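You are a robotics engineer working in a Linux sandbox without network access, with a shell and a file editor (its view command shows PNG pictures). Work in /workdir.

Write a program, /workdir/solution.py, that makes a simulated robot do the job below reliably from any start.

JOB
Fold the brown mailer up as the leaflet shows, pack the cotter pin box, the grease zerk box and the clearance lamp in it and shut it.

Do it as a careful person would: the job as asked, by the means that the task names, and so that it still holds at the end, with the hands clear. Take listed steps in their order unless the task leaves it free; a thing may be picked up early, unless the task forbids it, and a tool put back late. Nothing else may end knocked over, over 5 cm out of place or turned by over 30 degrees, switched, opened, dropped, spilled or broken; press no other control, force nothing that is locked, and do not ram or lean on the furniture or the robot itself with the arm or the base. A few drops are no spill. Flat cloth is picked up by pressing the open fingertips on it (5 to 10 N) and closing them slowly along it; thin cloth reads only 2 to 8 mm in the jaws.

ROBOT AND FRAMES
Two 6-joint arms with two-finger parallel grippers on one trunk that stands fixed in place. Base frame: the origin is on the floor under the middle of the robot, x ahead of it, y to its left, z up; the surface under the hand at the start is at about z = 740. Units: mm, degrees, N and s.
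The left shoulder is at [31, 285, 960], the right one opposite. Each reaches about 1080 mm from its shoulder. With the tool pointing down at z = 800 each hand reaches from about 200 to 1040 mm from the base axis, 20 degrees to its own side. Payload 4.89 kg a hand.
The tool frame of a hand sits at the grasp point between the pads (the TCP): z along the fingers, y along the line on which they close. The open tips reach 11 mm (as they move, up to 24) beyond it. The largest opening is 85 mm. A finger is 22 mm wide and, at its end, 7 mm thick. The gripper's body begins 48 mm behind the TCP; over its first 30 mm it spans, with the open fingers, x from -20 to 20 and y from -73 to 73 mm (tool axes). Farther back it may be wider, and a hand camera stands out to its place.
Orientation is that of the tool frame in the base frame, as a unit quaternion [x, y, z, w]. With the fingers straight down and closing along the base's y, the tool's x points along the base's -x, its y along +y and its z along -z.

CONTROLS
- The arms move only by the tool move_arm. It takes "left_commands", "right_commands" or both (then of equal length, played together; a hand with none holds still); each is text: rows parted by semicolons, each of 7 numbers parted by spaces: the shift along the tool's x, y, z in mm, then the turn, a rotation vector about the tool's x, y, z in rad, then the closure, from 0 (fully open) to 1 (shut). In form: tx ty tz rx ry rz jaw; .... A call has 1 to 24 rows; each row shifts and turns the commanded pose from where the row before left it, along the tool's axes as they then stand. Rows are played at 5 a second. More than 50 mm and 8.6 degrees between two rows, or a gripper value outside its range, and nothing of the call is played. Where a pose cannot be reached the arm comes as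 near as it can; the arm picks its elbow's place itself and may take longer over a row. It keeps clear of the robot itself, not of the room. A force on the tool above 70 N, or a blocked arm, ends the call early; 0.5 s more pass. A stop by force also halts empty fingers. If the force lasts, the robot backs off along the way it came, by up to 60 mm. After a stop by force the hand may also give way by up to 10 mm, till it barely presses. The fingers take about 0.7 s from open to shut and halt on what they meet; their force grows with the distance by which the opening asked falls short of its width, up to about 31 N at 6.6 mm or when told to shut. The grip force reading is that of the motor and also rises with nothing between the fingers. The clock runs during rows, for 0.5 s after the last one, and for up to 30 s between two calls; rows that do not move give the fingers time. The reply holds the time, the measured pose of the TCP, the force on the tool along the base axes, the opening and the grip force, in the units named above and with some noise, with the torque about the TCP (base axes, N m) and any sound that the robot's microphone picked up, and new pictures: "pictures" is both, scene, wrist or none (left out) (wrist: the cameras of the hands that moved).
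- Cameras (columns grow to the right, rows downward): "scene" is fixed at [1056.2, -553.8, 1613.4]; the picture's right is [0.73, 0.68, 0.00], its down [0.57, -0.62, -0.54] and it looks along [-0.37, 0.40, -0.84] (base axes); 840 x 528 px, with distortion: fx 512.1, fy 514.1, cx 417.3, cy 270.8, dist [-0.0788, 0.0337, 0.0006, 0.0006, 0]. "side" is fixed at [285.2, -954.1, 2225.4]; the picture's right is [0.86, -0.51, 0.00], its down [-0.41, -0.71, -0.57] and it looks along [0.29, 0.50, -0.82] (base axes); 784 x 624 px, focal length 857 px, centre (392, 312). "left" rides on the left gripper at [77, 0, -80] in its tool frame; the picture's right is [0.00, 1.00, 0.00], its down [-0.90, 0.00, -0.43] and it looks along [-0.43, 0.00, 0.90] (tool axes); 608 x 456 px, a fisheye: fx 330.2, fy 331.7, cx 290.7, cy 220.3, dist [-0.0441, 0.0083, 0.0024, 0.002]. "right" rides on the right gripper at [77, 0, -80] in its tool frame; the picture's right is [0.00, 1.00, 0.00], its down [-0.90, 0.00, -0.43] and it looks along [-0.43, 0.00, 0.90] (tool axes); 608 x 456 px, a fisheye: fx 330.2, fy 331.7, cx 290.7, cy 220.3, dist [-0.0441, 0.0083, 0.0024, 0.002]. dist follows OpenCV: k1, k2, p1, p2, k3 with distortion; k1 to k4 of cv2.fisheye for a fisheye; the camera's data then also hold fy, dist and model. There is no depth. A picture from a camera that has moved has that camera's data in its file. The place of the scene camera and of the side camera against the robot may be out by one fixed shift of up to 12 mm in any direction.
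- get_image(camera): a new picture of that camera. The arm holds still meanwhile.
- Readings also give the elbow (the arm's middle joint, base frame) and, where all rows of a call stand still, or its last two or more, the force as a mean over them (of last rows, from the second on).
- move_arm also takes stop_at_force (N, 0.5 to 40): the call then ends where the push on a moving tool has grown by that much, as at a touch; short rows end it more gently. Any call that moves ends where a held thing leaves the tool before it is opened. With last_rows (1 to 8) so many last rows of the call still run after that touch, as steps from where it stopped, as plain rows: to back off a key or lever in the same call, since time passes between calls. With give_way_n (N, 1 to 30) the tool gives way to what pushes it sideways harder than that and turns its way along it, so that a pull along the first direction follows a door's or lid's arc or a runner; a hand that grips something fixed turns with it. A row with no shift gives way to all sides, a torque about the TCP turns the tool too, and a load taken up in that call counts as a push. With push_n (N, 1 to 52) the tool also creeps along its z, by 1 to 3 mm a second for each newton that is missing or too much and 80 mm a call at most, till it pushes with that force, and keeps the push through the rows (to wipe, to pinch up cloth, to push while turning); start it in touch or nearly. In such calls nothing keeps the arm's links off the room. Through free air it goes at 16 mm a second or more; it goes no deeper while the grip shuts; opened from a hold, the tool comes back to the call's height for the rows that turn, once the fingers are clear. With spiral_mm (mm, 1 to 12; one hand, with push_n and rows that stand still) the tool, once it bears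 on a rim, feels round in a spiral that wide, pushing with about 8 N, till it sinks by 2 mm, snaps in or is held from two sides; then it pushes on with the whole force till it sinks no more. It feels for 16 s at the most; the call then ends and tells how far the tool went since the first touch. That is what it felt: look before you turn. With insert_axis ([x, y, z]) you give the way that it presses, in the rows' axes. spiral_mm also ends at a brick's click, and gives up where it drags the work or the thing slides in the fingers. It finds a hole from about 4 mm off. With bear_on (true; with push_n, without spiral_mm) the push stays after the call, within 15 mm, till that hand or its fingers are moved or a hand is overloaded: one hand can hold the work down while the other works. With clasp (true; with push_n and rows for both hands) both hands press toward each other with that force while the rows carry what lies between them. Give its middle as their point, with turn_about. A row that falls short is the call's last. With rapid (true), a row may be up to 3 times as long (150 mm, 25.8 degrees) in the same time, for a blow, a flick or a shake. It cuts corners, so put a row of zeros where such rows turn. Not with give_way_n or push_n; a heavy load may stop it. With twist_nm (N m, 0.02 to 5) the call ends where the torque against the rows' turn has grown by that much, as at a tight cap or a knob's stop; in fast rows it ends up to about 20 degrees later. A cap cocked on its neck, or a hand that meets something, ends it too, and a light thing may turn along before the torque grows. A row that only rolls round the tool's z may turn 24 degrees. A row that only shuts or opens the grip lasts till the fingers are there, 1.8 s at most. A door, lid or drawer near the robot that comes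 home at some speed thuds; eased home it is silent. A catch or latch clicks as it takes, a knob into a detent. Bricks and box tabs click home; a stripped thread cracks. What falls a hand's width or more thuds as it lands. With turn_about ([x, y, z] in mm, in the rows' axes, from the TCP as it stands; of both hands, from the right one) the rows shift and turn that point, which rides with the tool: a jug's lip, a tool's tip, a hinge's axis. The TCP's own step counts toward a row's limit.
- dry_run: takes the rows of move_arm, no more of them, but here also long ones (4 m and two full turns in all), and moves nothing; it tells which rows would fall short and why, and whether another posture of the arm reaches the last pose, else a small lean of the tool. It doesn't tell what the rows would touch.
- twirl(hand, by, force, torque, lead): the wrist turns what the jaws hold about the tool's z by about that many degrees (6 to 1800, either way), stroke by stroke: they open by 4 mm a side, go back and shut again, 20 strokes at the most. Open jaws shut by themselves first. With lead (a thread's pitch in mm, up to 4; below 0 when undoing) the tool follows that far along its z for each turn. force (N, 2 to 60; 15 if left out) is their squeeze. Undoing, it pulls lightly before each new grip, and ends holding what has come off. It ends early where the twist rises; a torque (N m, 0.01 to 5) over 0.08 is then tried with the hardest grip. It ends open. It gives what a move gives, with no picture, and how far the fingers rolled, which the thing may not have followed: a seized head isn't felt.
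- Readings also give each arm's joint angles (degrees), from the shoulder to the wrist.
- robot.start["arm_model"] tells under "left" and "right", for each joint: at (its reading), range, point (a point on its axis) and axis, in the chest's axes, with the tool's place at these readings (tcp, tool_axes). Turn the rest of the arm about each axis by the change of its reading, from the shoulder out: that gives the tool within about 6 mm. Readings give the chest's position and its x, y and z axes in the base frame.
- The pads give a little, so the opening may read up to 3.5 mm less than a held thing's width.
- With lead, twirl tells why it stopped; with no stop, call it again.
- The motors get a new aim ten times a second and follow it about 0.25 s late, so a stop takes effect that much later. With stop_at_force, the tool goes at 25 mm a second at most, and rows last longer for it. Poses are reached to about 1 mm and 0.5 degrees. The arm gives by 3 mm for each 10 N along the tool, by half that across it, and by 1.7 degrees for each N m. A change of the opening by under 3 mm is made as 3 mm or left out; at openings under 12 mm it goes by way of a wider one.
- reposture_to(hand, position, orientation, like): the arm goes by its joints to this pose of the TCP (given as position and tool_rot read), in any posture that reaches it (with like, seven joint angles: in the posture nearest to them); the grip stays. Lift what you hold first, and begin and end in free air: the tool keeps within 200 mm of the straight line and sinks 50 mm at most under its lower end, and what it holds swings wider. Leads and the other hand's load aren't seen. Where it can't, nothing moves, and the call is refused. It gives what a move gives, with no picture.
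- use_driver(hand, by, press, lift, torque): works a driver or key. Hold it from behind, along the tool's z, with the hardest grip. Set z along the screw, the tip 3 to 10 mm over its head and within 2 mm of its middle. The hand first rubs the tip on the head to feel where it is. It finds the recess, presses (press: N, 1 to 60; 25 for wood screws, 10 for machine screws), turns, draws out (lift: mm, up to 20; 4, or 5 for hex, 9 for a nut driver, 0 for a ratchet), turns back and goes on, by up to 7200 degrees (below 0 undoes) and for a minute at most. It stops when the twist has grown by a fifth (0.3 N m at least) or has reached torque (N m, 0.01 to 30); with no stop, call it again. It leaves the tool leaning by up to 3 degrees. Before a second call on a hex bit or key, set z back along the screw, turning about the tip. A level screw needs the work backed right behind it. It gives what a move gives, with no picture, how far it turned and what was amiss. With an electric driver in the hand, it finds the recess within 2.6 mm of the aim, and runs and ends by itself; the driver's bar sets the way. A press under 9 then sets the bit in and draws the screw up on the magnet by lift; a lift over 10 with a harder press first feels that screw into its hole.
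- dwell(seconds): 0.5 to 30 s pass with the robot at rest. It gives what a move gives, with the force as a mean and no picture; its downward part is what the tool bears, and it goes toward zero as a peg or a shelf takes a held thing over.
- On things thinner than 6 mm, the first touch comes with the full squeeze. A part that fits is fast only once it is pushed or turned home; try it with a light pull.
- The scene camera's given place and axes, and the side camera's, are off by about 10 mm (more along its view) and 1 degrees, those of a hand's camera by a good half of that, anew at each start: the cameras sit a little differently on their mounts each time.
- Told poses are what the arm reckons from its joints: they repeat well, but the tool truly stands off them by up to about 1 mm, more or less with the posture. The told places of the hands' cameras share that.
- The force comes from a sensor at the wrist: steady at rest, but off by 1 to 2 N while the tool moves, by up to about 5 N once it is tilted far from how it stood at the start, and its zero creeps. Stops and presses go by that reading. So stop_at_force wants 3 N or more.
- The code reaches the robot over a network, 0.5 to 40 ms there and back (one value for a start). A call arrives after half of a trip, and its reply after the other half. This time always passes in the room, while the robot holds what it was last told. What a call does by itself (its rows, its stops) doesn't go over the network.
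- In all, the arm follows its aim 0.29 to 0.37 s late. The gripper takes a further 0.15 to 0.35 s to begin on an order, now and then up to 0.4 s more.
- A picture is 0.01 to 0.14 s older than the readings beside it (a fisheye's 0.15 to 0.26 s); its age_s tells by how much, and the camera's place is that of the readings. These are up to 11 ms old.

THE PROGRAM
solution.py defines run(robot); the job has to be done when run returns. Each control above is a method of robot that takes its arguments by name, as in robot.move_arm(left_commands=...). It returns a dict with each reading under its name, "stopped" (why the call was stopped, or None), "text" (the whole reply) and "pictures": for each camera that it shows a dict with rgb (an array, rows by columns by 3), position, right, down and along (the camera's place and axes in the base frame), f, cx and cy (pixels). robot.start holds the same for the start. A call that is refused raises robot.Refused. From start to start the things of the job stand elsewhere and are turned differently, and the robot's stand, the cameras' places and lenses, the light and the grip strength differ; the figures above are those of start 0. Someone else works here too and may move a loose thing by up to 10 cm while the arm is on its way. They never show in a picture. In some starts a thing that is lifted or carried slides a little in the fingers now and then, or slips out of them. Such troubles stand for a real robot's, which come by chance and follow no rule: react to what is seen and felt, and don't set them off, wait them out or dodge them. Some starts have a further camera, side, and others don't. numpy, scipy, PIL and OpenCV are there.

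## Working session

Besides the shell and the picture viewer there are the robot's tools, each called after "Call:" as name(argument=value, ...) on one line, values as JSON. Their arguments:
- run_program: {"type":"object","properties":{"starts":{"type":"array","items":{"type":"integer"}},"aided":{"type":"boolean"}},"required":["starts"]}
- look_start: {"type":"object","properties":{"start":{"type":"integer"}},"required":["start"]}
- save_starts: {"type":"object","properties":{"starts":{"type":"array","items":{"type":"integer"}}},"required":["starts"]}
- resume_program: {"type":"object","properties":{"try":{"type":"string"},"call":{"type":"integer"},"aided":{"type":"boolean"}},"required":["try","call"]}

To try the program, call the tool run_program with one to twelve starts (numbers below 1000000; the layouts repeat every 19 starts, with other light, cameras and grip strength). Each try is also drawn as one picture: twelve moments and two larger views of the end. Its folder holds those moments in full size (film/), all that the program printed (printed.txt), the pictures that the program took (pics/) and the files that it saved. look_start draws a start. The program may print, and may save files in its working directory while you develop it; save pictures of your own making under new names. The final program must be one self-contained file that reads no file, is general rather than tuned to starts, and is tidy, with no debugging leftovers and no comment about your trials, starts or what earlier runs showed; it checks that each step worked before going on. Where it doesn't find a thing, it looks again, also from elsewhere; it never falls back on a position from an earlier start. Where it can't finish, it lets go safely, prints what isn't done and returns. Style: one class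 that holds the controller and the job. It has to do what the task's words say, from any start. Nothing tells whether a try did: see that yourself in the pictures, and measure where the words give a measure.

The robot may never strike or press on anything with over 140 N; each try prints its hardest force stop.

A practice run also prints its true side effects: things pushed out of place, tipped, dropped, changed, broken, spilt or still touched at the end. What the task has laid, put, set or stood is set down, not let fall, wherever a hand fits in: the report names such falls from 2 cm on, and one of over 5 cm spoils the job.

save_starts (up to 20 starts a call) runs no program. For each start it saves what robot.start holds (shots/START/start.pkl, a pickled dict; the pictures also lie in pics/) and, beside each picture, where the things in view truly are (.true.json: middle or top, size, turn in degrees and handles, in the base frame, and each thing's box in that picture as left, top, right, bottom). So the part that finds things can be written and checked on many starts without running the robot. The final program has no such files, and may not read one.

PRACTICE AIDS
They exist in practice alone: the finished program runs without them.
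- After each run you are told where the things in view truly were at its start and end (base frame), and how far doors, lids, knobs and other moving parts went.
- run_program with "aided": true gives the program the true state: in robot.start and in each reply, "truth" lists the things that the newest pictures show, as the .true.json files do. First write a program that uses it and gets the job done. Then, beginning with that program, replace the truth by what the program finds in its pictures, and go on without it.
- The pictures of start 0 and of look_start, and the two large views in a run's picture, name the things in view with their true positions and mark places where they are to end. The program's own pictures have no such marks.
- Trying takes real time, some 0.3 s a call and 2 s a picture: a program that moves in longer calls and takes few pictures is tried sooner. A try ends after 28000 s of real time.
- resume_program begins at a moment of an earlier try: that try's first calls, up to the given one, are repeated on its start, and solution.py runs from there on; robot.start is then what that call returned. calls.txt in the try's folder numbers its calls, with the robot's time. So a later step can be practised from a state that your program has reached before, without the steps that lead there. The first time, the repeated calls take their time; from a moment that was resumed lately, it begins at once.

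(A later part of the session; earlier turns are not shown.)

View /workdir/v/a.png

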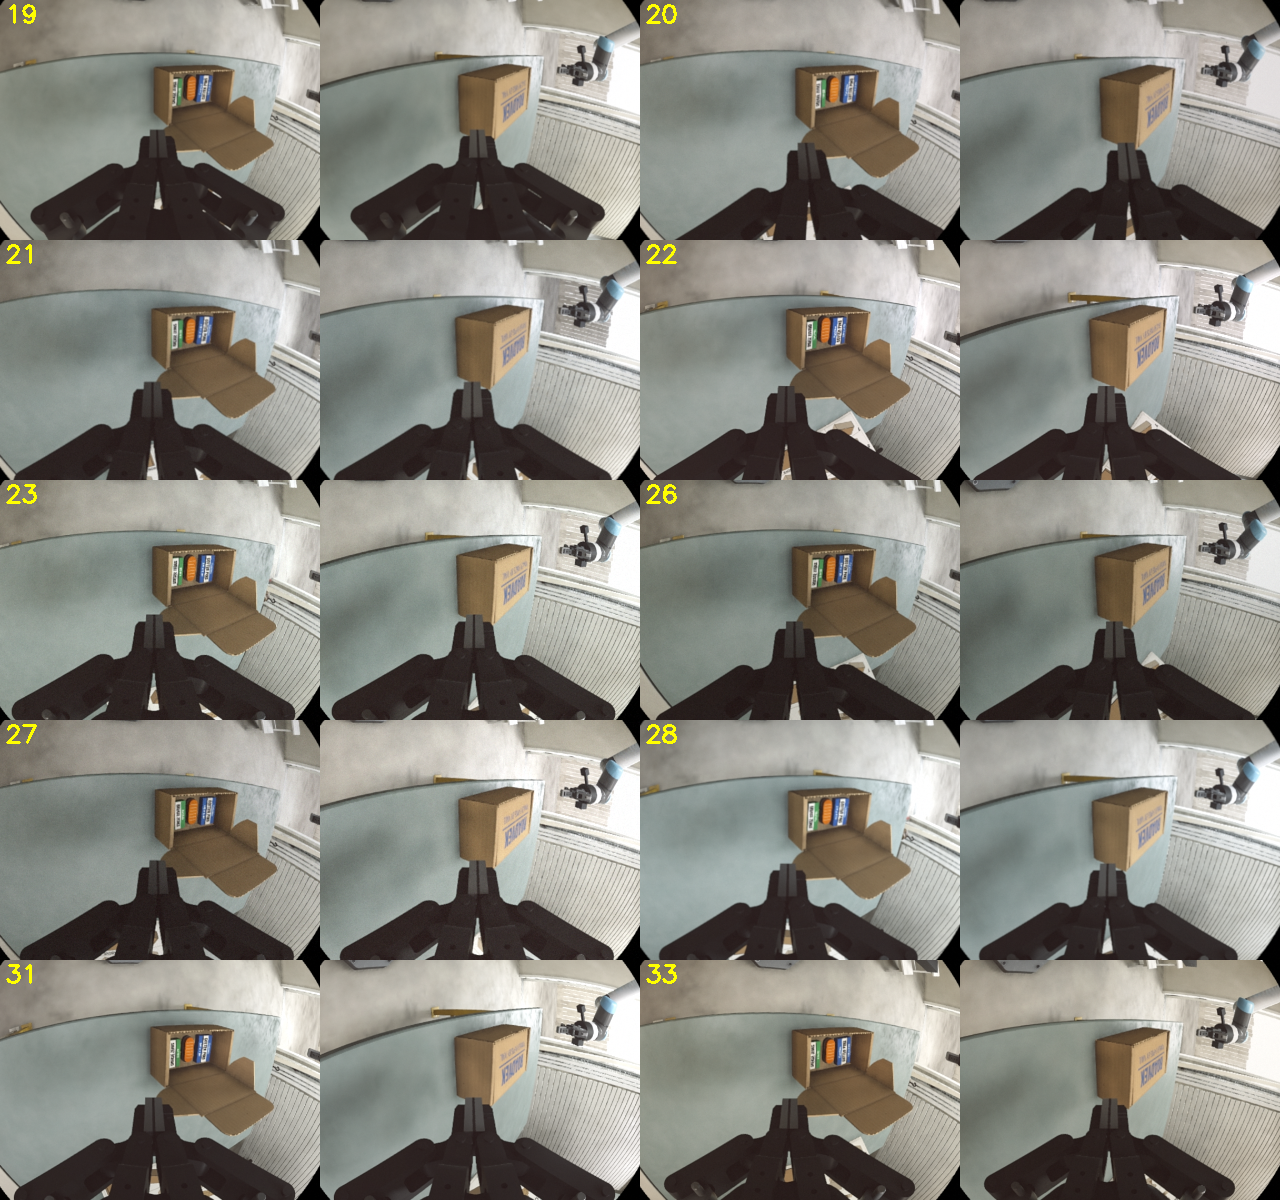

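Call:
run_program(starts=[24,25,29,30,32,34,35,36,37,1003,2011,3050])

```text
start 24: the program ran to its end; ended at 17 s after 16 calls; force stops 0; side effects: none; picture: runs/055_start24/film.png
truly, at the start (base frame, mm): brown mailer middle [809.0, 108.0, 741.0], turned 149.0 degrees; cotter pin box middle [682.0, 420.0, 748.0], turned -31.0 degrees; brown mailer inside top [807.0, 105.0, 743.0], turned 149.0 degrees; grease zerk box middle [953.0, 337.0, 748.0], turned -37.0 degrees; clearance lamp middle [779.0, -241.0, 748.0], turned -29.0 degrees; brown mailer right inner wall middle [625.0, 218.0, 741.0], turned to 0.0 degrees (shut 90.0, open 0.0); brown mailer right wall top middle [659.0, 198.0, 741.0], turned to 0.0 degrees (shut 90.0, open 0.0); brown mailer right front ear middle [753.0, 248.0, 741.0], turned to -0.0 degrees (shut 90.0, open 0.0); brown mailer right outer wall middle [693.0, 177.0, 741.0], turned to -0.0 degrees (shut 90.0, open 0.0); brown mailer tuck flap middle [670.0, -126.0, 741.0], turned to -0.0 degrees (shut 90.0, open 0.0); brown mailer lid middle [715.0, -50.0, 741.0], turned to -0.0 degrees (shut 90.0, open 0.0); brown mailer right back ear middle [659.0, 91.0, 741.0], turned to 0.0 degrees (shut 90.0, open 0.0); brown mailer right lid wing middle [617.0, 8.0, 741.0], turned to 0.0 degrees (shut 90.0, open 0.0); brown mailer front wall middle [857.0, 188.0, 741.0], turned to 0.0 degrees (shut 90.0, open 0.0); brown mailer left lid wing middle [813.0, -108.0, 741.0], turned to 0.0 degrees (shut 90.0, open 0.0); brown mailer back wall middle [761.0, 28.0, 741.0], turned to -0.0 degrees (shut 90.0, open 0.0)
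truly, at the end (base frame, mm): brown mailer middle [809.0, 108.0, 741.0], turned 149.0 degrees; cotter pin box middle [682.0, 420.0, 748.0], turned -31.0 degrees; brown mailer inside top [807.0, 105.0, 743.0], turned 149.0 degrees; grease zerk box middle [953.0, 337.0, 748.0], turned -37.0 degrees; clearance lamp middle [779.0, -241.0, 748.0], turned -29.0 degrees
truly, parts that move: brown mailer right inner wall turns from 90 (shut) to 0 (open) degrees: 0 at the start, 0 to 0 on the way, 0 at the end; brown mailer right wall top turns from 90 (shut) to 0 (open) degrees: 0 at the start, 0 to 0 on the way, 0 at the end; brown mailer right front ear turns from 90 (shut) to 0 (open) degrees: -0 at the start, -0 to -0 on the way, -0 at the end; brown mailer right outer wall turns from 90 (shut) to 0 (open) degrees: -0 at the start, -0 to -0 on the way, -0 at the end; brown mailer tuck flap turns from 90 (shut) to 0 (open) degrees: -0 at the start, -0 to -0 on the way, -0 at the end; brown mailer lid turns from 90 (shut) to 0 (open) degrees: -0 at the start, -0 to -0 on the way, -0 at the end; brown mailer right back ear turns from 90 (shut) to 0 (open) degrees: 0 at the start, 0 to 0 on the way, 0 at the end; brown mailer right lid wing turns from 90 (shut) to 0 (open) degrees: 0 at the start, 0 to 0 on the way, 0 at the end
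Stopped: the blank, the table edge or a thing to pack is not in sight. Not done: laying the blank out, front and back wall, right side wall, left side wall, packing the cotter pin box, packing the grease zerk box, packing the clearance lamp, making room for the wings, wings and tuck flap, shutting the lid.
The right hand is not clear: a place is out of reach of the right hand.
The left hand is not clear: a place is out of reach of the left hand.

start 25: the program ran to its end; ended at 66 s after 51 calls; force stops 0; side effects: order fittings on the floor; order fittings was dropped, not set down; picture: runs/055_start25/film.png
truly, at the start (base frame, mm): brown mailer middle [601.0, 14.0, 741.0], turned -109.0 degrees; cotter pin box middle [846.0, 347.0, 748.0], turned 67.0 degrees; brown mailer inside top [605.0, 12.0, 743.0], turned -109.0 degrees; grease zerk box middle [563.0, 270.0, 748.0], turned 14.0 degrees; clearance lamp middle [763.0, -427.0, 748.0], turned 5.0 degrees; brown mailer right inner wall middle [533.0, -189.0, 741.0], turned to 0.0 degrees (shut 90.0, open 0.0); brown mailer right wall top middle [545.0, -152.0, 741.0], turned to 0.0 degrees (shut 90.0, open 0.0); brown mailer left inner wall middle [669.0, 217.0, 741.0], turned to 0.0 degrees (shut 90.0, open 0.0); brown mailer right back ear middle [649.0, -129.0, 741.0], turned to 0.0 degrees (shut 90.0, open 0.0); brown mailer right outer wall middle [558.0, -114.0, 741.0], turned to -0.0 degrees (shut 90.0, open 0.0); brown mailer right lid wing middle [739.0, -153.0, 741.0], turned to 0.0 degrees (shut 90.0, open 0.0); brown mailer left wall top middle [657.0, 179.0, 741.0], turned to 0.0 degrees (shut 90.0, open 0.0); brown mailer right front ear middle [476.0, -71.0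, 741.0], turned to -0.0 degrees (shut 90.0, open 0.0); brown mailer left outer wall middle [644.0, 142.0, 741.0], turned to -0.0 degrees (shut 90.0, open 0.0); brown mailer left front ear middle [552.0, 157.0, 741.0], turned to -0.0 degrees (shut 90.0, open 0.0); brown mailer back wall middle [689.0, -16.0, 741.0], turned to -0.0 degrees (shut 90.0, open 0.0)
truly, at the end (base frame, mm): 
truly, parts that move: brown mailer right inner wall turns from 90 (shut) to 0 (open) degrees: 0 at the start, 0 to 0 on the way, 0 at the end; brown mailer right wall top turns from 90 (shut) to 0 (open) degrees: 0 at the start, 0 to 0 on the way, 0 at the end; brown mailer left inner wall turns from 90 (shut) to 0 (open) degrees: 0 at the start, 0 to 0 on the way, 0 at the end; brown mailer right back ear turns from 90 (shut) to 0 (open) degrees: 0 at the start, 0 to 0 on the way, 0 at the end; brown mailer right outer wall turns from 90 (shut) to 0 (open) degrees: -0 at the start, -0 to -0 on the way, -0 at the end; brown mailer right lid wing turns from 90 (shut) to 0 (open) degrees: 0 at the start, 0 to 0 on the way, 0 at the end; brown mailer left wall top turns from 90 (shut) to 0 (open) degrees: 0 at the start, 0 to 0 on the way, 0 at the end; brown mailer right front ear turns from 90 (shut) to 0 (open) degrees: -0 at the start, -0 to -0 on the way, -0 at the end
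Stopped: the blank, the table edge or a thing to pack is not in sight. Not done: laying the blank out, front and back wall, right side wall, left side wall, packing the cotter pin box, packing the grease zerk box, packing the clearance lamp, making room for the wings, wings and tuck flap, shutting the lid.
The right hand is not clear: a place is out of reach of the right hand.
The left hand is not clear: a place is out of reach of the left hand.

start 29: the program ran to its end; ended at 692 s after 368 calls; force stops 0; side effects: none; picture: runs/055_start29/film.png
truly, at the start (base frame, mm): brown mailer middle [676.0, -34.0, 741.0], turned -58.0 degrees; cotter pin box middle [632.0, 419.0, 748.0], turned 43.0 degrees; brown mailer inside top [679.0, -32.0, 743.0], turned -58.0 degrees; grease zerk box middle [666.0, 318.0, 748.0], turned -17.0 degrees; clearance lamp middle [771.0, -334.0, 748.0], turned -173.0 degrees; brown mailer front wall middle [597.0, -83.0, 741.0], turned to -0.0 degrees (shut 90.0, open 0.0); brown mailer right front ear middle [661.0, -184.0, 741.0], turned to -0.0 degrees (shut 90.0, open 0.0); brown mailer left inner wall middle [562.0, 148.0, 741.0], turned to 0.0 degrees (shut 90.0, open 0.0); brown mailer left front ear middle [534.0, 20.0, 741.0], turned to -0.0 degrees (shut 90.0, open 0.0); brown mailer left wall top middle [583.0, 115.0, 741.0], turned to 0.0 degrees (shut 90.0, open 0.0); brown mailer right outer wall middle [747.0, -148.0, 741.0], turned to -0.0 degrees (shut 90.0, open 0.0); brown mailer right wall top middle [768.0, -182.0, 741.0], turned to 0.0 degrees (shut 90.0, open 0.0); brown mailer left outer wall middle [604.0, 81.0, 741.0], turned to -0.0 degrees (shut 90.0, open 0.0); brown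 mailer left back ear middle [690.0, 117.0, 741.0], turned to 0.0 degrees (shut 90.0, open 0.0); brown mailer right inner wall middle [789.0, -215.0, 741.0], turned to 0.0 degrees (shut 90.0, open 0.0); brown mailer left lid wing middle [771.0, 160.0, 741.0], turned to 0.0 degrees (shut 90.0, open 0.0)
truly, at the end (base frame, mm): brown mailer middle [619.0, -19.0, 741.0], turned -85.0 degrees; cotter pin box middle [621.0, 32.0, 751.0], turned 5.0 degrees; brown mailer inside top [623.0, -18.0, 743.0], turned -85.0 degrees; grease zerk box middle [629.0, -68.0, 751.0], turned 2.0 degrees; clearance lamp middle [625.0, -24.0, 751.0], turned -176.0 degrees; brown mailer left wall top middle [612.0, 76.0, 814.0], turned to 93.1 degrees (shut 90.0, open 0.0); brown mailer right wall top middle [627.0, -114.0, 814.0], turned to 93.5 degrees (shut 90.0, open 0.0); brown mailer left front ear middle [580.0, 74.0, 777.0], turned to 89.5 degrees (shut 90.0, open 0.0); brown mailer left outer wall middle [612.0, 79.0, 778.0], turned to 89.6 degrees (shut 90.0, open 0.0); brown mailer right front ear middle [595.0, -116.0, 777.0], turned to 89.5 degrees (shut 90.0, open 0.0); brown mailer right outer wall middle [627.0, -117.0, 778.0], turned to 89.6 degrees (shut 90.0, open 0.0); brown mailer left inner wall middle [612.0, 72.0, 778.0], turned to 86.3 degrees (shut 90.0, open 0.0); brown mailer right inner wall middle [626.0, -110.0, 778.0], turned to 85.9 degrees (shut 90.0, open 0.0); brown mailer left lid wing middle [615.0, 67.0, 785.0], turned to 92.6 degrees (shut 90.0, open 0.0); brown mailer right lid wing middle [628.0, -104.0, 785.0], turned to 93.0 degrees (shut 90.0, open 0.0); brown mailer left back ear middle [642.0, 78.0, 776.0], turned to 89.5 degrees (shut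 90.0, open 0.0)
truly, parts that move: brown mailer front wall turns from 90 (shut) to 0 (open) degrees: -0 at the start, -5 to 144.5 on the way, 89.3 at the end; brown mailer right front ear turns from 90 (shut) to 0 (open) degrees: -0 at the start, -18 to 157.1 on the way, 89.5 at the end; brown mailer left inner wall turns from 90 (shut) to 0 (open) degrees: 0 at the start, 0 to 108.5 on the way, 86.3 at the end; brown mailer left front ear turns from 90 (shut) to 0 (open) degrees: -0 at the start, -18 to 153.8 on the way, 89.5 at the end; brown mailer left wall top turns from 90 (shut) to 0 (open) degrees: 0 at the start, -0.6 to 99 on the way, 93.1 at the end; brown mailer right outer wall turns from 90 (shut) to 0 (open) degrees: -0 at the start, -0.1 to 90.4 on the way, 89.6 at the end; brown mailer right wall top turns from 90 (shut) to 0 (open) degrees: 0 at the start, -0.1 to 98.5 on the way, 93.5 at the end; brown mailer left outer wall turns from 90 (shut) to 0 (open) degrees: -0 at the start, -0.2 to 90.4 on the way, 89.6 at the end
The mailer is folded, packed and shut.

start 30: the program ran to its end; ended at 735 s after 400 calls; force stops 0; side effects: none; picture: runs/055_start30/film.png
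truly, at the start (base frame, mm): brown mailer middle [742.0, -81.0, 741.0], turned -152.0 degrees; cotter pin box middle [663.0, 263.0, 748.0], turned -18.0 degrees; brown mailer inside top [744.0, -85.0, 743.0], turned -152.0 degrees; grease zerk box middle [752.0, 173.0, 748.0], turned -8.0 degrees; clearance lamp middle [635.0, -448.0, 748.0], turned -149.0 degrees; brown mailer right back ear middle [679.0, -218.0, 741.0], turned to 0.0 degrees (shut 90.0, open 0.0); brown mailer right inner wall middle [553.0, -182.0, 741.0], turned to 0.0 degrees (shut 90.0, open 0.0); brown mailer right lid wing middle [728.0, -297.0, 741.0], turned to 0.0 degrees (shut 90.0, open 0.0); brown mailer right wall top middle [588.0, -163.0, 741.0], turned to 0.0 degrees (shut 90.0, open 0.0); brown mailer right outer wall middle [623.0, -145.0, 741.0], turned to -0.0 degrees (shut 90.0, open 0.0); brown mailer back wall middle [786.0, -163.0, 741.0], turned to -0.0 degrees (shut 90.0, open 0.0); brown mailer lid middle [829.0, -244.0, 741.0], turned to -0.0 degrees (shut 90.0, open 0.0); brown mailer right front ear middle [593.0, -57.0, 741.0], turned to -0.0 degrees (shut 90.0, open 0.0); brown mailer tuck flap middle [870.0, -321.0, 741.0], turned to -0.0 degrees (shut 90.0, open 0.0); brown mailer front wall middle [699.0, 1.0, 741.0], turned to 0.0 degrees (shut 90.0, open 0.0)
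truly, at the end (base frame, mm): brown mailer middle [573.0, -62.0, 741.0], turned -90.0 degrees; cotter pin box middle [579.0, -11.0, 751.0], turned 0.0 degrees; brown mailer inside top [577.0, -62.0, 743.0], turned -90.0 degrees; grease zerk box middle [579.0, -109.0, 751.0], turned -1.0 degrees; clearance lamp middle [577.0, -65.0, 751.0], turned -180.0 degrees; brown mailer right wall top middle [573.0, -157.0, 814.0], turned to 93.2 degrees (shut 90.0, open 0.0); brown mailer left wall top middle [573.0, 33.0, 814.0], turned to 93.1 degrees (shut 90.0, open 0.0); brown mailer right front ear middle [541.0, -157.0, 777.0], turned to 89.5 degrees (shut 90.0, open 0.0); brown mailer right outer wall middle [573.0, -161.0, 778.0], turned to 89.6 degrees (shut 90.0, open 0.0); brown mailer left front ear middle [541.0, 33.0, 777.0], turned to 89.5 degrees (shut 90.0, open 0.0); brown mailer left outer wall middle [573.0, 36.0, 778.0], turned to 89.6 degrees (shut 90.0, open 0.0); brown mailer right inner wall middle [573.0, -154.0, 778.0], turned to 86.2 degrees (shut 90.0, open 0.0); brown mailer right lid wing middle [575.0, -148.0, 785.0], turned to 91.7 degrees (shut 90.0, open 0.0); brown mailer left inner wall middle [573.0, 29.0, 778.0], turned to 86.3 degrees (shut 90.0, open 0.0); brown mailer left lid wing middle [575.0, 25.0, 785.0], turned to 90.4 degrees (shut 90.0, open 0.0); brown mailer right back ear middle [603.0, -157.0, 776.0], turned to 89.5 degrees (shut 90.0, open 0.0)
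truly, parts that move: brown mailer right back ear turns from 90 (shut) to 0 (open) degrees: 0 at the start, -36.3 to 153.4 on the way, 89.5 at the end; brown mailer right inner wall turns from 90 (shut) to 0 (open) degrees: 0 at the start, 0 to 107.6 on the way, 86.2 at the end; brown mailer right lid wing turns from 90 (shut) to 0 (open) degrees: 0 at the start, -0.1 to 159.7 on the way, 91.7 at the end; brown mailer right wall top turns from 90 (shut) to 0 (open) degrees: 0 at the start, 0 to 98 on the way, 93.2 at the end; brown mailer right outer wall turns from 90 (shut) to 0 (open) degrees: -0 at the start, -0 to 90.4 on the way, 89.6 at the end; brown mailer back wall turns from 90 (shut) to 0 (open) degrees: -0 at the start, -1.3 to 150.3 on the way, 91 at the end; brown mailer lid turns from 90 (shut) to 0 (open) degrees: -0 at the start, -8.1 to 91.5 on the way, 91.5 at the end; brown mailer right front ear turns from 90 (shut) to 0 (open) degrees: -0 at the start, -18.6 to 156.8 on the way, 89.5 at the end
The mailer is folded, packed and shut.

start 32: the program ran to its end; ended at 749 s after 413 calls; force stops 0; side effects: none; picture: runs/055_start32/film.png
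truly, at the start (base frame, mm): brown mailer middle [697.0, 57.0, 741.0], turned -131.0 degrees; cotter pin box middle [673.0, 342.0, 748.0], turned -175.0 degrees; brown mailer inside top [700.0, 55.0, 743.0], turned -131.0 degrees; grease zerk box middle [921.0, 350.0, 748.0], turned -132.0 degrees; clearance lamp middle [639.0, -263.0, 748.0], turned 98.0 degrees; brown mailer right inner wall middle [557.0, -105.0, 741.0], turned to 0.0 degrees (shut 90.0, open 0.0); brown mailer right back ear middle [688.0, -93.0, 741.0], turned to 0.0 degrees (shut 90.0, open 0.0); brown mailer right wall top middle [583.0, -75.0, 741.0], turned to 0.0 degrees (shut 90.0, open 0.0); brown mailer right lid wing middle [762.0, -149.0, 741.0], turned to 0.0 degrees (shut 90.0, open 0.0); brown mailer right outer wall middle [609.0, -45.0, 741.0], turned to -0.0 degrees (shut 90.0, open 0.0); brown mailer left front ear middle [706.0, 208.0, 741.0], turned to -0.0 degrees (shut 90.0, open 0.0); brown mailer right front ear middle [549.0, 26.0, 741.0], turned to -0.0 degrees (shut 90.0, open 0.0); brown mailer left inner wall middle [837.0, 220.0, 741.0], turned to 0.0 degrees (shut 90.0, open 0.0); brown mailer back wall middle [768.0, -3.0, 741.0], turned to -0.0 degrees (shut 90.0, open 0.0); brown mailer left wall top middle [811.0, 190.0, 741.0], turned to 0.0 degrees (shut 90.0, open 0.0); brown mailer left outer wall middle [785.0, 160.0, 741.0], turned to -0.0 degrees (shut 90.0, open 0.0)
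truly, at the end (base frame, mm): brown mailer middle [575.0, 57.0, 741.0], turned -90.0 degrees; brown mailer inside top [579.0, 57.0, 743.0], turned -90.0 degrees; grease zerk box middle [582.0, 4.0, 751.0], turned 180.0 degrees; clearance lamp middle [579.0, 55.0, 751.0], turned 180.0 degrees; brown mailer left wall top middle [575.0, 152.0, 814.0], turned to 91.2 degrees (shut 90.0, open 0.0); brown mailer right wall top middle [575.0, -38.0, 814.0], turned to 93.1 degrees (shut 90.0, open 0.0); brown mailer left front ear middle [544.0, 152.0, 777.0], turned to 89.5 degrees (shut 90.0, open 0.0); brown mailer left outer wall middle [575.0, 156.0, 778.0], turned to 89.6 degrees (shut 90.0, open 0.0); brown mailer right front ear middle [543.0, -38.0, 777.0], turned to 89.5 degrees (shut 90.0, open 0.0); brown mailer right outer wall middle [575.0, -41.0, 778.0], turned to 89.6 degrees (shut 90.0, open 0.0); brown mailer left inner wall middle [575.0, 149.0, 778.0], turned to 88.3 degrees (shut 90.0, open 0.0); brown mailer left lid wing middle [577.0, 143.0, 785.0], turned to 91.9 degrees (shut 90.0, open 0.0); brown mailer right inner wall middle [575.0, -34.0, 778.0], turned to 86.3 degrees (shut 90.0, open 0.0); brown mailer right lid wing middle [577.0, -29.0, 785.0], turned to 91.4 degrees (shut 90.0, open 0.0); brown mailer left back ear middle [606.0, 152.0, 776.0], turned to 89.5 degrees (shut 90.0, open 0.0); brown mailer right back ear middle [605.0, -38.0, 776.0], turned to 89.5 degrees (shut 90.0, open 0.0)
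truly, parts that move: brown mailer right inner wall turns from 90 (shut) to 0 (open) degrees: 0 at the start, 0 to 108.9 on the way, 86.3 at the end; brown mailer right back ear turns from 90 (shut) to 0 (open) degrees: 0 at the start, -36.9 to 156.6 on the way, 89.5 at the end; brown mailer right wall top turns from 90 (shut) to 0 (open) degrees: 0 at the start, 0 to 98.4 on the way, 93.1 at the end; brown mailer right lid wing turns from 90 (shut) to 0 (open) degrees: 0 at the start, 0 to 159.4 on the way, 91.4 at the end; brown mailer right outer wall turns from 90 (shut) to 0 (open) degrees: -0 at the start, -0 to 90.4 on the way, 89.6 at the end; brown mailer left front ear turns from 90 (shut) to 0 (open) degrees: -0 at the start, -16.5 to 156.7 on the way, 89.5 at the end; brown mailer right front ear turns from 90 (shut) to 0 (open) degrees: -0 at the start, -16.5 to 155.7 on the way, 89.5 at the end; brown mailer left inner wall turns from 90 (shut) to 0 (open) degrees: 0 at the start, 0 to 108.6 on the way, 88.3 at the end
The mailer is folded, packed and shut.

start 34: the program ran to its end; ended at 727 s after 386 calls; force stops 0; side effects: none; picture: runs/055_start34/film.png
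truly, at the start (base frame, mm): brown mailer middle [672.0, 52.0, 741.0], turned -64.0 degrees; cotter pin box middle [794.0, 530.0, 748.0], turned -58.0 degrees; brown mailer inside top [676.0, 54.0, 743.0], turned -64.0 degrees; grease zerk box middle [713.0, 303.0, 748.0], turned 77.0 degrees; clearance lamp middle [668.0, -198.0, 748.0], turned -12.0 degrees; brown mailer right front ear middle [644.0, -96.0, 741.0], turned to -0.0 degrees (shut 90.0, open 0.0); brown mailer left inner wall middle [577.0, 244.0, 741.0], turned to 0.0 degrees (shut 90.0, open 0.0); brown mailer front wall middle [589.0, 11.0, 741.0], turned to -0.0 degrees (shut 90.0, open 0.0); brown mailer left wall top middle [594.0, 209.0, 741.0], turned to 0.0 degrees (shut 90.0, open 0.0); brown mailer left outer wall middle [612.0, 173.0, 741.0], turned to -0.0 degrees (shut 90.0, open 0.0); brown mailer right outer wall middle [732.0, -68.0, 741.0], turned to -0.0 degrees (shut 90.0, open 0.0); brown mailer left back ear middle [701.0, 201.0, 741.0], turned to 0.0 degrees (shut 90.0, open 0.0); brown mailer right wall top middle [750.0, -104.0, 741.0], turned to 0.0 degrees (shut 90.0, open 0.0); brown mailer right inner wall middle [767.0, -139.0, 741.0], turned to 0.0 degrees (shut 90.0, open 0.0); brown mailer left lid wing middle [786.0, 237.0, 741.0], turned to 0.0 degrees (shut 90.0, open 0.0); brown mailer left front ear middle [536.0, 119.0, 741.0], turned to -0.0 degrees (shut 90.0, open 0.0)
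truly, at the end (base frame, mm): brown mailer middle [624.0, 0.0, 741.0], turned -85.0 degrees; cotter pin box middle [623.0, 52.0, 751.0], turned 5.0 degrees; brown mailer inside top [627.0, 1.0, 743.0], turned -85.0 degrees; grease zerk box middle [631.0, -52.0, 751.0], turned 3.0 degrees; clearance lamp middle [623.0, -6.0, 751.0], turned 5.0 degrees; brown mailer right wall top middle [633.0, -95.0, 814.0], turned to 93.7 degrees (shut 90.0, open 0.0); brown mailer left wall top middle [614.0, 95.0, 814.0], turned to 93.0 degrees (shut 90.0, open 0.0); brown mailer right front ear middle [601.0, -97.0, 777.0], turned to 89.5 degrees (shut 90.0, open 0.0); brown mailer left front ear middle [583.0, 92.0, 777.0], turned to 89.5 degrees (shut 90.0, open 0.0); brown mailer right outer wall middle [633.0, -98.0, 778.0], turned to 89.6 degrees (shut 90.0, open 0.0); brown mailer left outer wall middle [614.0, 98.0, 778.0], turned to 89.6 degrees (shut 90.0, open 0.0); brown mailer right inner wall middle [632.0, -91.0, 778.0], turned to 85.7 degrees (shut 90.0, open 0.0); brown mailer right lid wing middle [634.0, -85.0, 785.0], turned to 91.7 degrees (shut 90.0, open 0.0); brown mailer left inner wall middle [615.0, 91.0, 778.0], turned to 86.4 degrees (shut 90.0, open 0.0); brown mailer left lid wing middle [617.0, 86.0, 785.0], turned to 91.2 degrees (shut 90.0, open 0.0); brown mailer right back ear middle [663.0, -92.0, 776.0], turned to 89.5 degrees (shut 90.0, open 0.0)
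truly, parts that move: brown mailer right front ear turns from 90 (shut) to 0 (open) degrees: -0 at the start, -18 to 155.8 on the way, 89.5 at the end; brown mailer left inner wall turns from 90 (shut) to 0 (open) degrees: 0 at the start, 0 to 107.3 on the way, 86.4 at the end; brown mailer front wall turns from 90 (shut) to 0 (open) degrees: -0 at the start, -5.2 to 144.5 on the way, 89.4 at the end; brown mailer left wall top turns from 90 (shut) to 0 (open) degrees: 0 at the start, -0.6 to 98.8 on the way, 93 at the end; brown mailer left outer wall turns from 90 (shut) to 0 (open) degrees: -0 at the start, -0.2 to 90.4 on the way, 89.6 at the end; brown mailer right outer wall turns from 90 (shut) to 0 (open) degrees: -0 at the start, -0.1 to 90.4 on the way, 89.6 at the end; brown mailer left back ear turns from 90 (shut) to 0 (open) degrees: 0 at the start, -38.6 to 159.3 on the way, 89.5 at the end; brown mailer right wall top turns from 90 (shut) to 0 (open) degrees: 0 at the start, 0 to 99.1 on the way, 93.7 at the end
The mailer is folded, packed and shut.

start 35: the program ran to its end; ended at 711 s after 371 calls; force stops 0; side effects: none; picture: runs/055_start35/film.png
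truly, at the start (base frame, mm): brown mailer middle [655.0, 54.0, 741.0], turned -89.0 degrees; cotter pin box middle [787.0, 277.0, 748.0], turned 83.0 degrees; brown mailer inside top [659.0, 54.0, 743.0], turned -89.0 degrees; grease zerk box middle [645.0, 369.0, 748.0], turned -153.0 degrees; clearance lamp middle [621.0, -373.0, 748.0], turned 118.0 degrees; brown mailer right inner wall middle [658.0, -160.0, 741.0], turned to 0.0 degrees (shut 90.0, open 0.0); brown mailer right wall top middle [658.0, -120.0, 741.0], turned to 0.0 degrees (shut 90.0, open 0.0); brown mailer right outer wall middle [657.0, -81.0, 741.0], turned to -0.0 degrees (shut 90.0, open 0.0); brown mailer right front ear middle [565.0, -67.0, 741.0], turned to -0.0 degrees (shut 90.0, open 0.0); brown mailer left inner wall middle [651.0, 268.0, 741.0], turned to 0.0 degrees (shut 90.0, open 0.0); brown mailer left wall top middle [652.0, 229.0, 741.0], turned to 0.0 degrees (shut 90.0, open 0.0); brown mailer right back ear middle [748.0, -64.0, 741.0], turned to 0.0 degrees (shut 90.0, open 0.0); brown mailer left outer wall middle [652.0, 189.0, 741.0], turned to -0.0 degrees (shut 90.0, open 0.0); brown mailer left front ear middle [561.0, 173.0, 741.0], turned to -0.0 degrees (shut 90.0, open 0.0); brown mailer left back ear middle [744.0, 176.0, 741.0], turned to 0.0 degrees (shut 90.0, open 0.0); brown mailer front wall middle [562.0, 53.0, 741.0], turned to -0.0 degrees (shut 90.0, open 0.0)
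truly, at the end (base frame, mm): brown mailer middle [565.0, 52.0, 741.0], turned -87.0 degrees; cotter pin box middle [574.0, 104.0, 751.0], turned 1.0 degrees; brown mailer inside top [569.0, 52.0, 743.0], turned -87.0 degrees; grease zerk box middle [576.0, 2.0, 751.0], turned -174.0 degrees; clearance lamp middle [573.0, 48.0, 751.0], turned -177.0 degrees; brown mailer left wall top middle [561.0, 147.0, 815.0], turned to 89.9 degrees (shut 90.0, open 0.0); brown mailer right wall top middle [570.0, -43.0, 814.0], turned to 93.2 degrees (shut 90.0, open 0.0); brown mailer left front ear middle [529.0, 145.0, 777.0], turned to 89.5 degrees (shut 90.0, open 0.0); brown mailer right front ear middle [538.0, -45.0, 777.0], turned to 89.5 degrees (shut 90.0, open 0.0); brown mailer left outer wall middle [561.0, 150.0, 778.0], turned to 89.6 degrees (shut 90.0, open 0.0); brown mailer right outer wall middle [570.0, -47.0, 778.0], turned to 89.6 degrees (shut 90.0, open 0.0); brown mailer left inner wall middle [561.0, 143.0, 779.0], turned to 89.5 degrees (shut 90.0, open 0.0); brown mailer right inner wall middle [569.0, -39.0, 778.0], turned to 86.2 degrees (shut 90.0, open 0.0); brown mailer left lid wing middle [563.0, 138.0, 785.0], turned to 91.4 degrees (shut 90.0, open 0.0); brown mailer right lid wing middle [571.0, -34.0, 785.0], turned to 92.4 degrees (shut 90.0, open 0.0); brown mailer left back ear middle [592.0, 148.0, 776.0], turned to 89.5 degrees (shut 90.0, open 0.0)
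truly, parts that move: brown mailer right inner wall turns from 90 (shut) to 0 (open) degrees: 0 at the start, 0 to 108.4 on the way, 86.2 at the end; brown mailer right wall top turns from 90 (shut) to 0 (open) degrees: 0 at the start, 0 to 98.4 on the way, 93.2 at the end; brown mailer right outer wall turns from 90 (shut) to 0 (open) degrees: -0 at the start, -0 to 90.4 on the way, 89.6 at the end; brown mailer right front ear turns from 90 (shut) to 0 (open) degrees: -0 at the start, -20.1 to 156 on the way, 89.5 at the end; brown mailer left inner wall turns from 90 (shut) to 0 (open) degrees: 0 at the start, 0 to 108.8 on the way, 89.5 at the end; brown mailer left wall top turns from 90 (shut) to 0 (open) degrees: 0 at the start, -0.6 to 98.4 on the way, 89.9 at the end; brown mailer right back ear turns from 90 (shut) to 0 (open) degrees: 0 at the start, -33.2 to 154.7 on the way, 89.5 at the end; brown mailer left outer wall turns from 90 (shut) to 0 (open) degrees: -0 at the start, -0 to 90.4 on the way, 89.6 at the end
The mailer is folded, packed and shut.

start 36: the program ran to its end; ended at 742 s after 408 calls; force stops 0; side effects: none; picture: runs/055_start36/film.png
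truly, at the start (base frame, mm): brown mailer middle [701.0, -71.0, 741.0], turned -111.0 degrees; cotter pin box middle [867.0, 188.0, 748.0], turned 50.0 degrees; brown mailer inside top [705.0, -72.0, 743.0], turned -111.0 degrees; grease zerk box middle [645.0, 184.0, 748.0], turned -155.0 degrees; clearance lamp middle [769.0, -443.0, 748.0], turned 24.0 degrees; brown mailer right inner wall middle [624.0, -270.0, 741.0], turned to 0.0 degrees (shut 90.0, open 0.0); brown mailer right wall top middle [638.0, -234.0, 741.0], turned to 0.0 degrees (shut 90.0, open 0.0); brown mailer right back ear middle [743.0, -216.0, 741.0], turned to 0.0 degrees (shut 90.0, open 0.0); brown mailer right lid wing middle [832.0, -244.0, 741.0], turned to 0.0 degrees (shut 90.0, open 0.0); brown mailer right outer wall middle [653.0, -197.0, 741.0], turned to -0.0 degrees (shut 90.0, open 0.0); brown mailer left front ear middle [660.0, 74.0, 741.0], turned to -0.0 degrees (shut 90.0, open 0.0); brown mailer left inner wall middle [779.0, 129.0, 741.0], turned to 0.0 degrees (shut 90.0, open 0.0); brown mailer left wall top middle [765.0, 92.0, 741.0], turned to 0.0 degrees (shut 90.0, open 0.0); brown mailer right front ear middle [573.0, -150.0, 741.0], turned to -0.0 degrees (shut 90.0, open 0.0); brown mailer left outer wall middle [750.0, 55.0, 741.0], turned to -0.0 degrees (shut 90.0, open 0.0); brown mailer back wall middle [788.0, -105.0, 741.0], turned to -0.0 degrees (shut 90.0, open 0.0)
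truly, at the end (base frame, mm): brown mailer middle [623.0, -65.0, 741.0], turned -88.0 degrees; cotter pin box middle [627.0, -16.0, 751.0], turned 2.0 degrees; grease zerk box middle [629.0, -115.0, 751.0], turned -180.0 degrees; clearance lamp middle [622.0, -69.0, 751.0], turned 2.0 degrees; brown mailer left wall top middle [619.0, 31.0, 814.0], turned to 93.1 degrees (shut 90.0, open 0.0); brown mailer right wall top middle [627.0, -160.0, 814.0], turned to 93.4 degrees (shut 90.0, open 0.0); brown mailer left front ear middle [587.0, 29.0, 777.0], turned to 89.5 degrees (shut 90.0, open 0.0); brown mailer left outer wall middle [619.0, 34.0, 778.0], turned to 89.6 degrees (shut 90.0, open 0.0); brown mailer right outer wall middle [627.0, -163.0, 778.0], turned to 89.6 degrees (shut 90.0, open 0.0); brown mailer left inner wall middle [619.0, 27.0, 778.0], turned to 86.4 degrees (shut 90.0, open 0.0); brown mailer left lid wing middle [621.0, 22.0, 785.0], turned to 90.7 degrees (shut 90.0, open 0.0); brown mailer right inner wall middle [626.0, -156.0, 778.0], turned to 86.1 degrees (shut 90.0, open 0.0); brown mailer right lid wing middle [628.0, -151.0, 785.0], turned to 90.7 degrees (shut 90.0, open 0.0); brown mailer left back ear middle [649.0, 32.0, 776.0], turned to 89.5 degrees (shut 90.0, open 0.0); brown mailer right back ear middle [657.0, -158.0, 776.0], turned to 89.5 degrees (shut 90.0, open 0.0); brown mailer lid middle [623.0, -65.0, 812.0], turned to 91.5 degrees (shut 90.0, open 0.0)
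truly, parts that move: brown mailer right inner wall turns from 90 (shut) to 0 (open) degrees: 0 at the start, 0 to 104.2 on the way, 86.1 at the end; brown mailer right wall top turns from 90 (shut) to 0 (open) degrees: 0 at the start, -0.1 to 99.1 on the way, 93.4 at the end; brown mailer right back ear turns from 90 (shut) to 0 (open) degrees: 0 at the start, -37.8 to 155.9 on the way, 89.5 at the end; brown mailer right lid wing turns from 90 (shut) to 0 (open) degrees: 0 at the start, -0.1 to 160.2 on the way, 90.7 at the end; brown mailer right outer wall turns from 90 (shut) to 0 (open) degrees: -0 at the start, -0 to 90.4 on the way, 89.6 at the end; brown mailer left front ear turns from 90 (shut) to 0 (open) degrees: -0 at the start, -20.2 to 154.4 on the way, 89.5 at the end; brown mailer left inner wall turns from 90 (shut) to 0 (open) degrees: 0 at the start, 0 to 108.1 on the way, 86.4 at the end; brown mailer left wall top turns from 90 (shut) to 0 (open) degrees: 0 at the start, -0.6 to 98.5 on the way, 93.1 at the end
The mailer is folded, packed and shut.

start 37: the program ran to its end; ended at 690 s after 369 calls; force stops 0; side effects: none; picture: runs/055_start37/film.png
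truly, at the start (base frame, mm): brown mailer middle [726.0, -74.0, 741.0], turned -118.0 degrees; cotter pin box middle [757.0, 344.0, 748.0], turned -49.0 degrees; brown mailer inside top [729.0, -76.0, 743.0], turned -118.0 degrees; grease zerk box middle [652.0, 309.0, 748.0], turned -47.0 degrees; clearance lamp middle [762.0, -362.0, 748.0], turned -118.0 degrees; brown mailer right inner wall middle [626.0, -263.0, 741.0], turned to 0.0 degrees (shut 90.0, open 0.0); brown mailer right wall top middle [644.0, -228.0, 741.0], turned to 0.0 degrees (shut 90.0, open 0.0); brown mailer right outer wall middle [663.0, -193.0, 741.0], turned to -0.0 degrees (shut 90.0, open 0.0); brown mailer right back ear middle [751.0, -223.0, 741.0], turned to 0.0 degrees (shut 90.0, open 0.0); brown mailer right lid wing middle [835.0, -260.0, 741.0], turned to 0.0 degrees (shut 90.0, open 0.0); brown mailer right front ear middle [589.0, -137.0, 741.0], turned to -0.0 degrees (shut 90.0, open 0.0); brown mailer back wall middle [808.0, -117.0, 741.0], turned to -0.0 degrees (shut 90.0, open 0.0); brown mailer left front ear middle [701.0, 75.0, 741.0], turned to -0.0 degrees (shut 90.0, open 0.0); brown mailer lid middle [889.0, -160.0, 741.0], turned to -0.0 degrees (shut 90.0, open 0.0); brown mailer front wall middle [644.0, -30.0, 741.0], turned to -0.0 degrees (shut 90.0, open 0.0); brown mailer left inner wall middle [826.0, 116.0, 741.0], turned to 0.0 degrees (shut 90.0, open 0.0)
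truly, at the end (base frame, mm): brown mailer middle [619.0, -61.0, 741.0], turned -88.0 degrees; cotter pin box middle [618.0, -12.0, 751.0], turned 2.0 degrees; brown mailer inside top [623.0, -61.0, 743.0], turned -88.0 degrees; grease zerk box middle [625.0, -110.0, 751.0], turned -3.0 degrees; brown mailer right wall top middle [623.0, -156.0, 814.0], turned to 93.1 degrees (shut 90.0, open 0.0); brown mailer left wall top middle [615.0, 34.0, 814.0], turned to 93.1 degrees (shut 90.0, open 0.0); brown mailer left front ear middle [583.0, 32.0, 777.0], turned to 89.5 degrees (shut 90.0, open 0.0); brown mailer right front ear middle [591.0, -158.0, 777.0], turned to 89.5 degrees (shut 90.0, open 0.0); brown mailer right outer wall middle [623.0, -160.0, 778.0], turned to 89.6 degrees (shut 90.0, open 0.0); brown mailer left outer wall middle [615.0, 37.0, 778.0], turned to 89.6 degrees (shut 90.0, open 0.0); brown mailer right inner wall middle [623.0, -153.0, 778.0], turned to 86.4 degrees (shut 90.0, open 0.0); brown mailer left inner wall middle [615.0, 30.0, 778.0], turned to 86.4 degrees (shut 90.0, open 0.0); brown mailer right lid wing middle [625.0, -148.0, 785.0], turned to 91.1 degrees (shut 90.0, open 0.0); brown mailer left lid wing middle [617.0, 25.0, 785.0], turned to 92.4 degrees (shut 90.0, open 0.0); brown mailer left back ear middle [645.0, 35.0, 776.0], turned to 89.5 degrees (shut 90.0, open 0.0); brown mailer lid middle [619.0, -61.0, 812.0], turned to 91.4 degrees (shut 90.0, open 0.0)
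truly, parts that move: brown mailer right inner wall turns from 90 (shut) to 0 (open) degrees: 0 at the start, 0 to 107.4 on the way, 86.4 at the end; brown mailer right wall top turns from 90 (shut) to 0 (open) degrees: 0 at the start, 0 to 98.6 on the way, 93.1 at the end; brown mailer right outer wall turns from 90 (shut) to 0 (open) degrees: -0 at the start, -0.1 to 90.4 on the way, 89.6 at the end; brown mailer right back ear turns from 90 (shut) to 0 (open) degrees: 0 at the start, -42.1 to 157.6 on the way, 89.5 at the end; brown mailer right lid wing turns from 90 (shut) to 0 (open) degrees: 0 at the start, -0.2 to 159.4 on the way, 91.1 at the end; brown mailer right front ear turns from 90 (shut) to 0 (open) degrees: -0 at the start, -20.4 to 154.2 on the way, 89.5 at the end; brown mailer back wall turns from 90 (shut) to 0 (open) degrees: -0 at the start, -1.7 to 151.8 on the way, 91 at the end; brown mailer left front ear turns from 90 (shut) to 0 (open) degrees: -0 at the start, -20.4 to 154.4 on the way, 89.5 at the end
The mailer is folded, packed and shut.

start 1003: the program ran to its end; ended at 724 s after 385 calls; force stops 0; side effects: none; picture: runs/055_start1003/film.png
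truly, at the start (base frame, mm): brown mailer middle [672.0, 52.0, 741.0], turned -64.0 degrees; cotter pin box middle [794.0, 530.0, 748.0], turned -58.0 degrees; brown mailer inside top [676.0, 54.0, 743.0], turned -64.0 degrees; grease zerk box middle [713.0, 303.0, 748.0], turned 77.0 degrees; clearance lamp middle [668.0, -198.0, 748.0], turned -12.0 degrees; brown mailer left inner wall middle [577.0, 244.0, 741.0], turned to 0.0 degrees (shut 90.0, open 0.0); brown mailer right front ear middle [644.0, -96.0, 741.0], turned to -0.0 degrees (shut 90.0, open 0.0); brown mailer left wall top middle [594.0, 209.0, 741.0], turned to 0.0 degrees (shut 90.0, open 0.0); brown mailer front wall middle [589.0, 11.0, 741.0], turned to -0.0 degrees (shut 90.0, open 0.0); brown mailer left outer wall middle [612.0, 173.0, 741.0], turned to -0.0 degrees (shut 90.0, open 0.0); brown mailer right outer wall middle [732.0, -68.0, 741.0], turned to -0.0 degrees (shut 90.0, open 0.0); brown mailer right wall top middle [750.0, -104.0, 741.0], turned to 0.0 degrees (shut 90.0, open 0.0); brown mailer right inner wall middle [767.0, -139.0, 741.0], turned to 0.0 degrees (shut 90.0, open 0.0); brown mailer left front ear middle [536.0, 119.0, 741.0], turned to -0.0 degrees (shut 90.0, open 0.0); brown mailer left back ear middle [701.0, 201.0, 741.0], turned to 0.0 degrees (shut 90.0, open 0.0); brown mailer left lid wing middle [786.0, 237.0, 741.0], turned to 0.0 degrees (shut 90.0, open 0.0)
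truly, at the end (base frame, mm): brown mailer middle [624.0, 3.0, 741.0], turned -86.0 degrees; cotter pin box middle [629.0, 58.0, 751.0], turned 4.0 degrees; brown mailer inside top [628.0, 4.0, 743.0], turned -86.0 degrees; grease zerk box middle [633.0, -45.0, 751.0], turned 5.0 degrees; clearance lamp middle [627.0, 1.0, 751.0], turned 4.0 degrees; brown mailer right wall top middle [631.0, -91.0, 815.0], turned to 81.4 degrees (shut 90.0, open 0.0); brown mailer left wall top middle [617.0, 98.0, 814.0], turned to 93.7 degrees (shut 90.0, open 0.0); brown mailer right front ear middle [600.0, -94.0, 777.0], turned to 89.5 degrees (shut 90.0, open 0.0); brown mailer left front ear middle [585.0, 96.0, 777.0], turned to 89.5 degrees (shut 90.0, open 0.0); brown mailer right outer wall middle [632.0, -95.0, 778.0], turned to 89.7 degrees (shut 90.0, open 0.0); brown mailer left outer wall middle [616.0, 102.0, 778.0], turned to 89.6 degrees (shut 90.0, open 0.0); brown mailer right inner wall middle [631.0, -88.0, 780.0], turned to 98.0 degrees (shut 90.0, open 0.0); brown mailer left inner wall middle [617.0, 95.0, 778.0], turned to 85.7 degrees (shut 90.0, open 0.0); brown mailer left lid wing middle [619.0, 90.0, 785.0], turned to 90.6 degrees (shut 90.0, open 0.0); brown mailer right lid wing middle [633.0, -82.0, 785.0], turned to 92.3 degrees (shut 90.0, open 0.0); brown mailer right back ear middle [662.0, -89.0, 776.0], turned to 89.5 degrees (shut 90.0, open 0.0)
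truly, parts that move: brown mailer left inner wall turns from 90 (shut) to 0 (open) degrees: 0 at the start, 0 to 108.6 on the way, 85.7 at the end; brown mailer right front ear turns from 90 (shut) to 0 (open) degrees: -0 at the start, -16.2 to 155.2 on the way, 89.5 at the end; brown mailer left wall top turns from 90 (shut) to 0 (open) degrees: 0 at the start, -0.6 to 98.7 on the way, 93.7 at the end; brown mailer front wall turns from 90 (shut) to 0 (open) degrees: -0 at the start, -4.9 to 143.8 on the way, 89.3 at the end; brown mailer left outer wall turns from 90 (shut) to 0 (open) degrees: -0 at the start, -0.1 to 90.4 on the way, 89.6 at the end; brown mailer right outer wall turns from 90 (shut) to 0 (open) degrees: -0 at the start, -0 to 90.4 on the way, 89.7 at the end; brown mailer right wall top turns from 90 (shut) to 0 (open) degrees: 0 at the start, 0 to 99.2 on the way, 81.4 at the end; brown mailer right inner wall turns from 90 (shut) to 0 (open) degrees: 0 at the start, 0 to 99.1 on the way, 98 at the end
The mailer is folded, packed and shut.

start 2011: the program ran to its end; ended at 722 s after 390 calls; force stops 0; side effects: none; picture: runs/055_start2011/film.png
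truly, at the start (base frame, mm): brown mailer middle [655.0, 54.0, 741.0], turned -89.0 degrees; cotter pin box middle [787.0, 277.0, 748.0], turned 83.0 degrees; brown mailer inside top [659.0, 54.0, 743.0], turned -89.0 degrees; grease zerk box middle [645.0, 369.0, 748.0], turned -153.0 degrees; clearance lamp middle [621.0, -373.0, 748.0], turned 118.0 degrees; brown mailer left inner wall middle [651.0, 268.0, 741.0], turned to 0.0 degrees (shut 90.0, open 0.0); brown mailer left wall top middle [652.0, 229.0, 741.0], turned to 0.0 degrees (shut 90.0, open 0.0); brown mailer right inner wall middle [658.0, -160.0, 741.0], turned to 0.0 degrees (shut 90.0, open 0.0); brown mailer right wall top middle [658.0, -120.0, 741.0], turned to 0.0 degrees (shut 90.0, open 0.0); brown mailer left outer wall middle [652.0, 189.0, 741.0], turned to -0.0 degrees (shut 90.0, open 0.0); brown mailer left front ear middle [561.0, 173.0, 741.0], turned to -0.0 degrees (shut 90.0, open 0.0); brown mailer right front ear middle [565.0, -67.0, 741.0], turned to -0.0 degrees (shut 90.0, open 0.0); brown mailer right outer wall middle [657.0, -81.0, 741.0], turned to -0.0 degrees (shut 90.0, open 0.0); brown mailer left back ear middle [744.0, 176.0, 741.0], turned to 0.0 degrees (shut 90.0, open 0.0); brown mailer right back ear middle [748.0, -64.0, 741.0], turned to 0.0 degrees (shut 90.0, open 0.0); brown mailer front wall middle [562.0, 53.0, 741.0], turned to -0.0 degrees (shut 90.0, open 0.0)
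truly, at the end (base frame, mm): brown mailer middle [594.0, 51.0, 741.0], turned -81.0 degrees; cotter pin box middle [597.0, 81.0, 751.0], turned 9.0 degrees; brown mailer inside top [598.0, 52.0, 743.0], turned -81.0 degrees; grease zerk box middle [606.0, 5.0, 751.0], turned -171.0 degrees; clearance lamp middle [598.0, 42.0, 751.0], turned -171.0 degrees; brown mailer right lid wing middle [661.0, -30.0, 872.0], turned to 82.0 degrees (shut 90.0, open 0.0); brown mailer left lid wing middle [631.0, 150.0, 872.0], turned to 81.3 degrees (shut 90.0, open 0.0); brown mailer right wall top middle [618.0, -91.0, 801.0], turned to 57.5 degrees (shut 90.0, open 0.0); brown mailer right inner wall middle [612.0, -56.0, 814.0], turned to 56.6 degrees (shut 90.0, open 0.0); brown mailer left wall top middle [578.0, 147.0, 816.0], turned to 67.5 degrees (shut 90.0, open 0.0); brown mailer tuck flap middle [689.0, 67.0, 953.0], turned to -0.1 degrees (shut 90.0, open 0.0); brown mailer right front ear middle [578.0, -48.0, 778.0], turned to 89.1 degrees (shut 90.0, open 0.0); brown mailer right outer wall middle [614.0, -69.0, 770.0], turned to 50.1 degrees (shut 90.0, open 0.0); brown mailer left front ear middle [546.0, 140.0, 778.0], turned to 89.4 degrees (shut 90.0, open 0.0)
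truly, parts that move: brown mailer left inner wall turns from 90 (shut) to 0 (open) degrees: 0 at the start, 0 to 109.7 on the way, 81.6 at the end; brown mailer left wall top turns from 90 (shut) to 0 (open) degrees: 0 at the start, -0.6 to 97.9 on the way, 67.5 at the end; brown mailer right inner wall turns from 90 (shut) to 0 (open) degrees: 0 at the start, 0 to 97.1 on the way, 56.6 at the end; brown mailer right wall top turns from 90 (shut) to 0 (open) degrees: 0 at the start, 0 to 99.1 on the way, 57.5 at the end; brown mailer left outer wall turns from 90 (shut) to 0 (open) degrees: -0 at the start, -0.1 to 90.3 on the way, 88.5 at the end; brown mailer left front ear turns from 90 (shut) to 0 (open) degrees: -0 at the start, -20.2 to 151.4 on the way, 89.4 at the end; brown mailer right front ear turns from 90 (shut) to 0 (open) degrees: -0 at the start, -20.2 to 157.6 on the way, 89.1 at the end; brown mailer right outer wall turns from 90 (shut) to 0 (open) degrees: -0 at the start, -0 to 90.4 on the way, 50.1 at the end
Stopped: the flap panel does not stay folded. Not done: wings and tuck flap, shutting the lid.

start 3050: the program ran to its end; ended at 704 s after 376 calls; force stops 0; side effects: none; picture: runs/055_start3050/film.png
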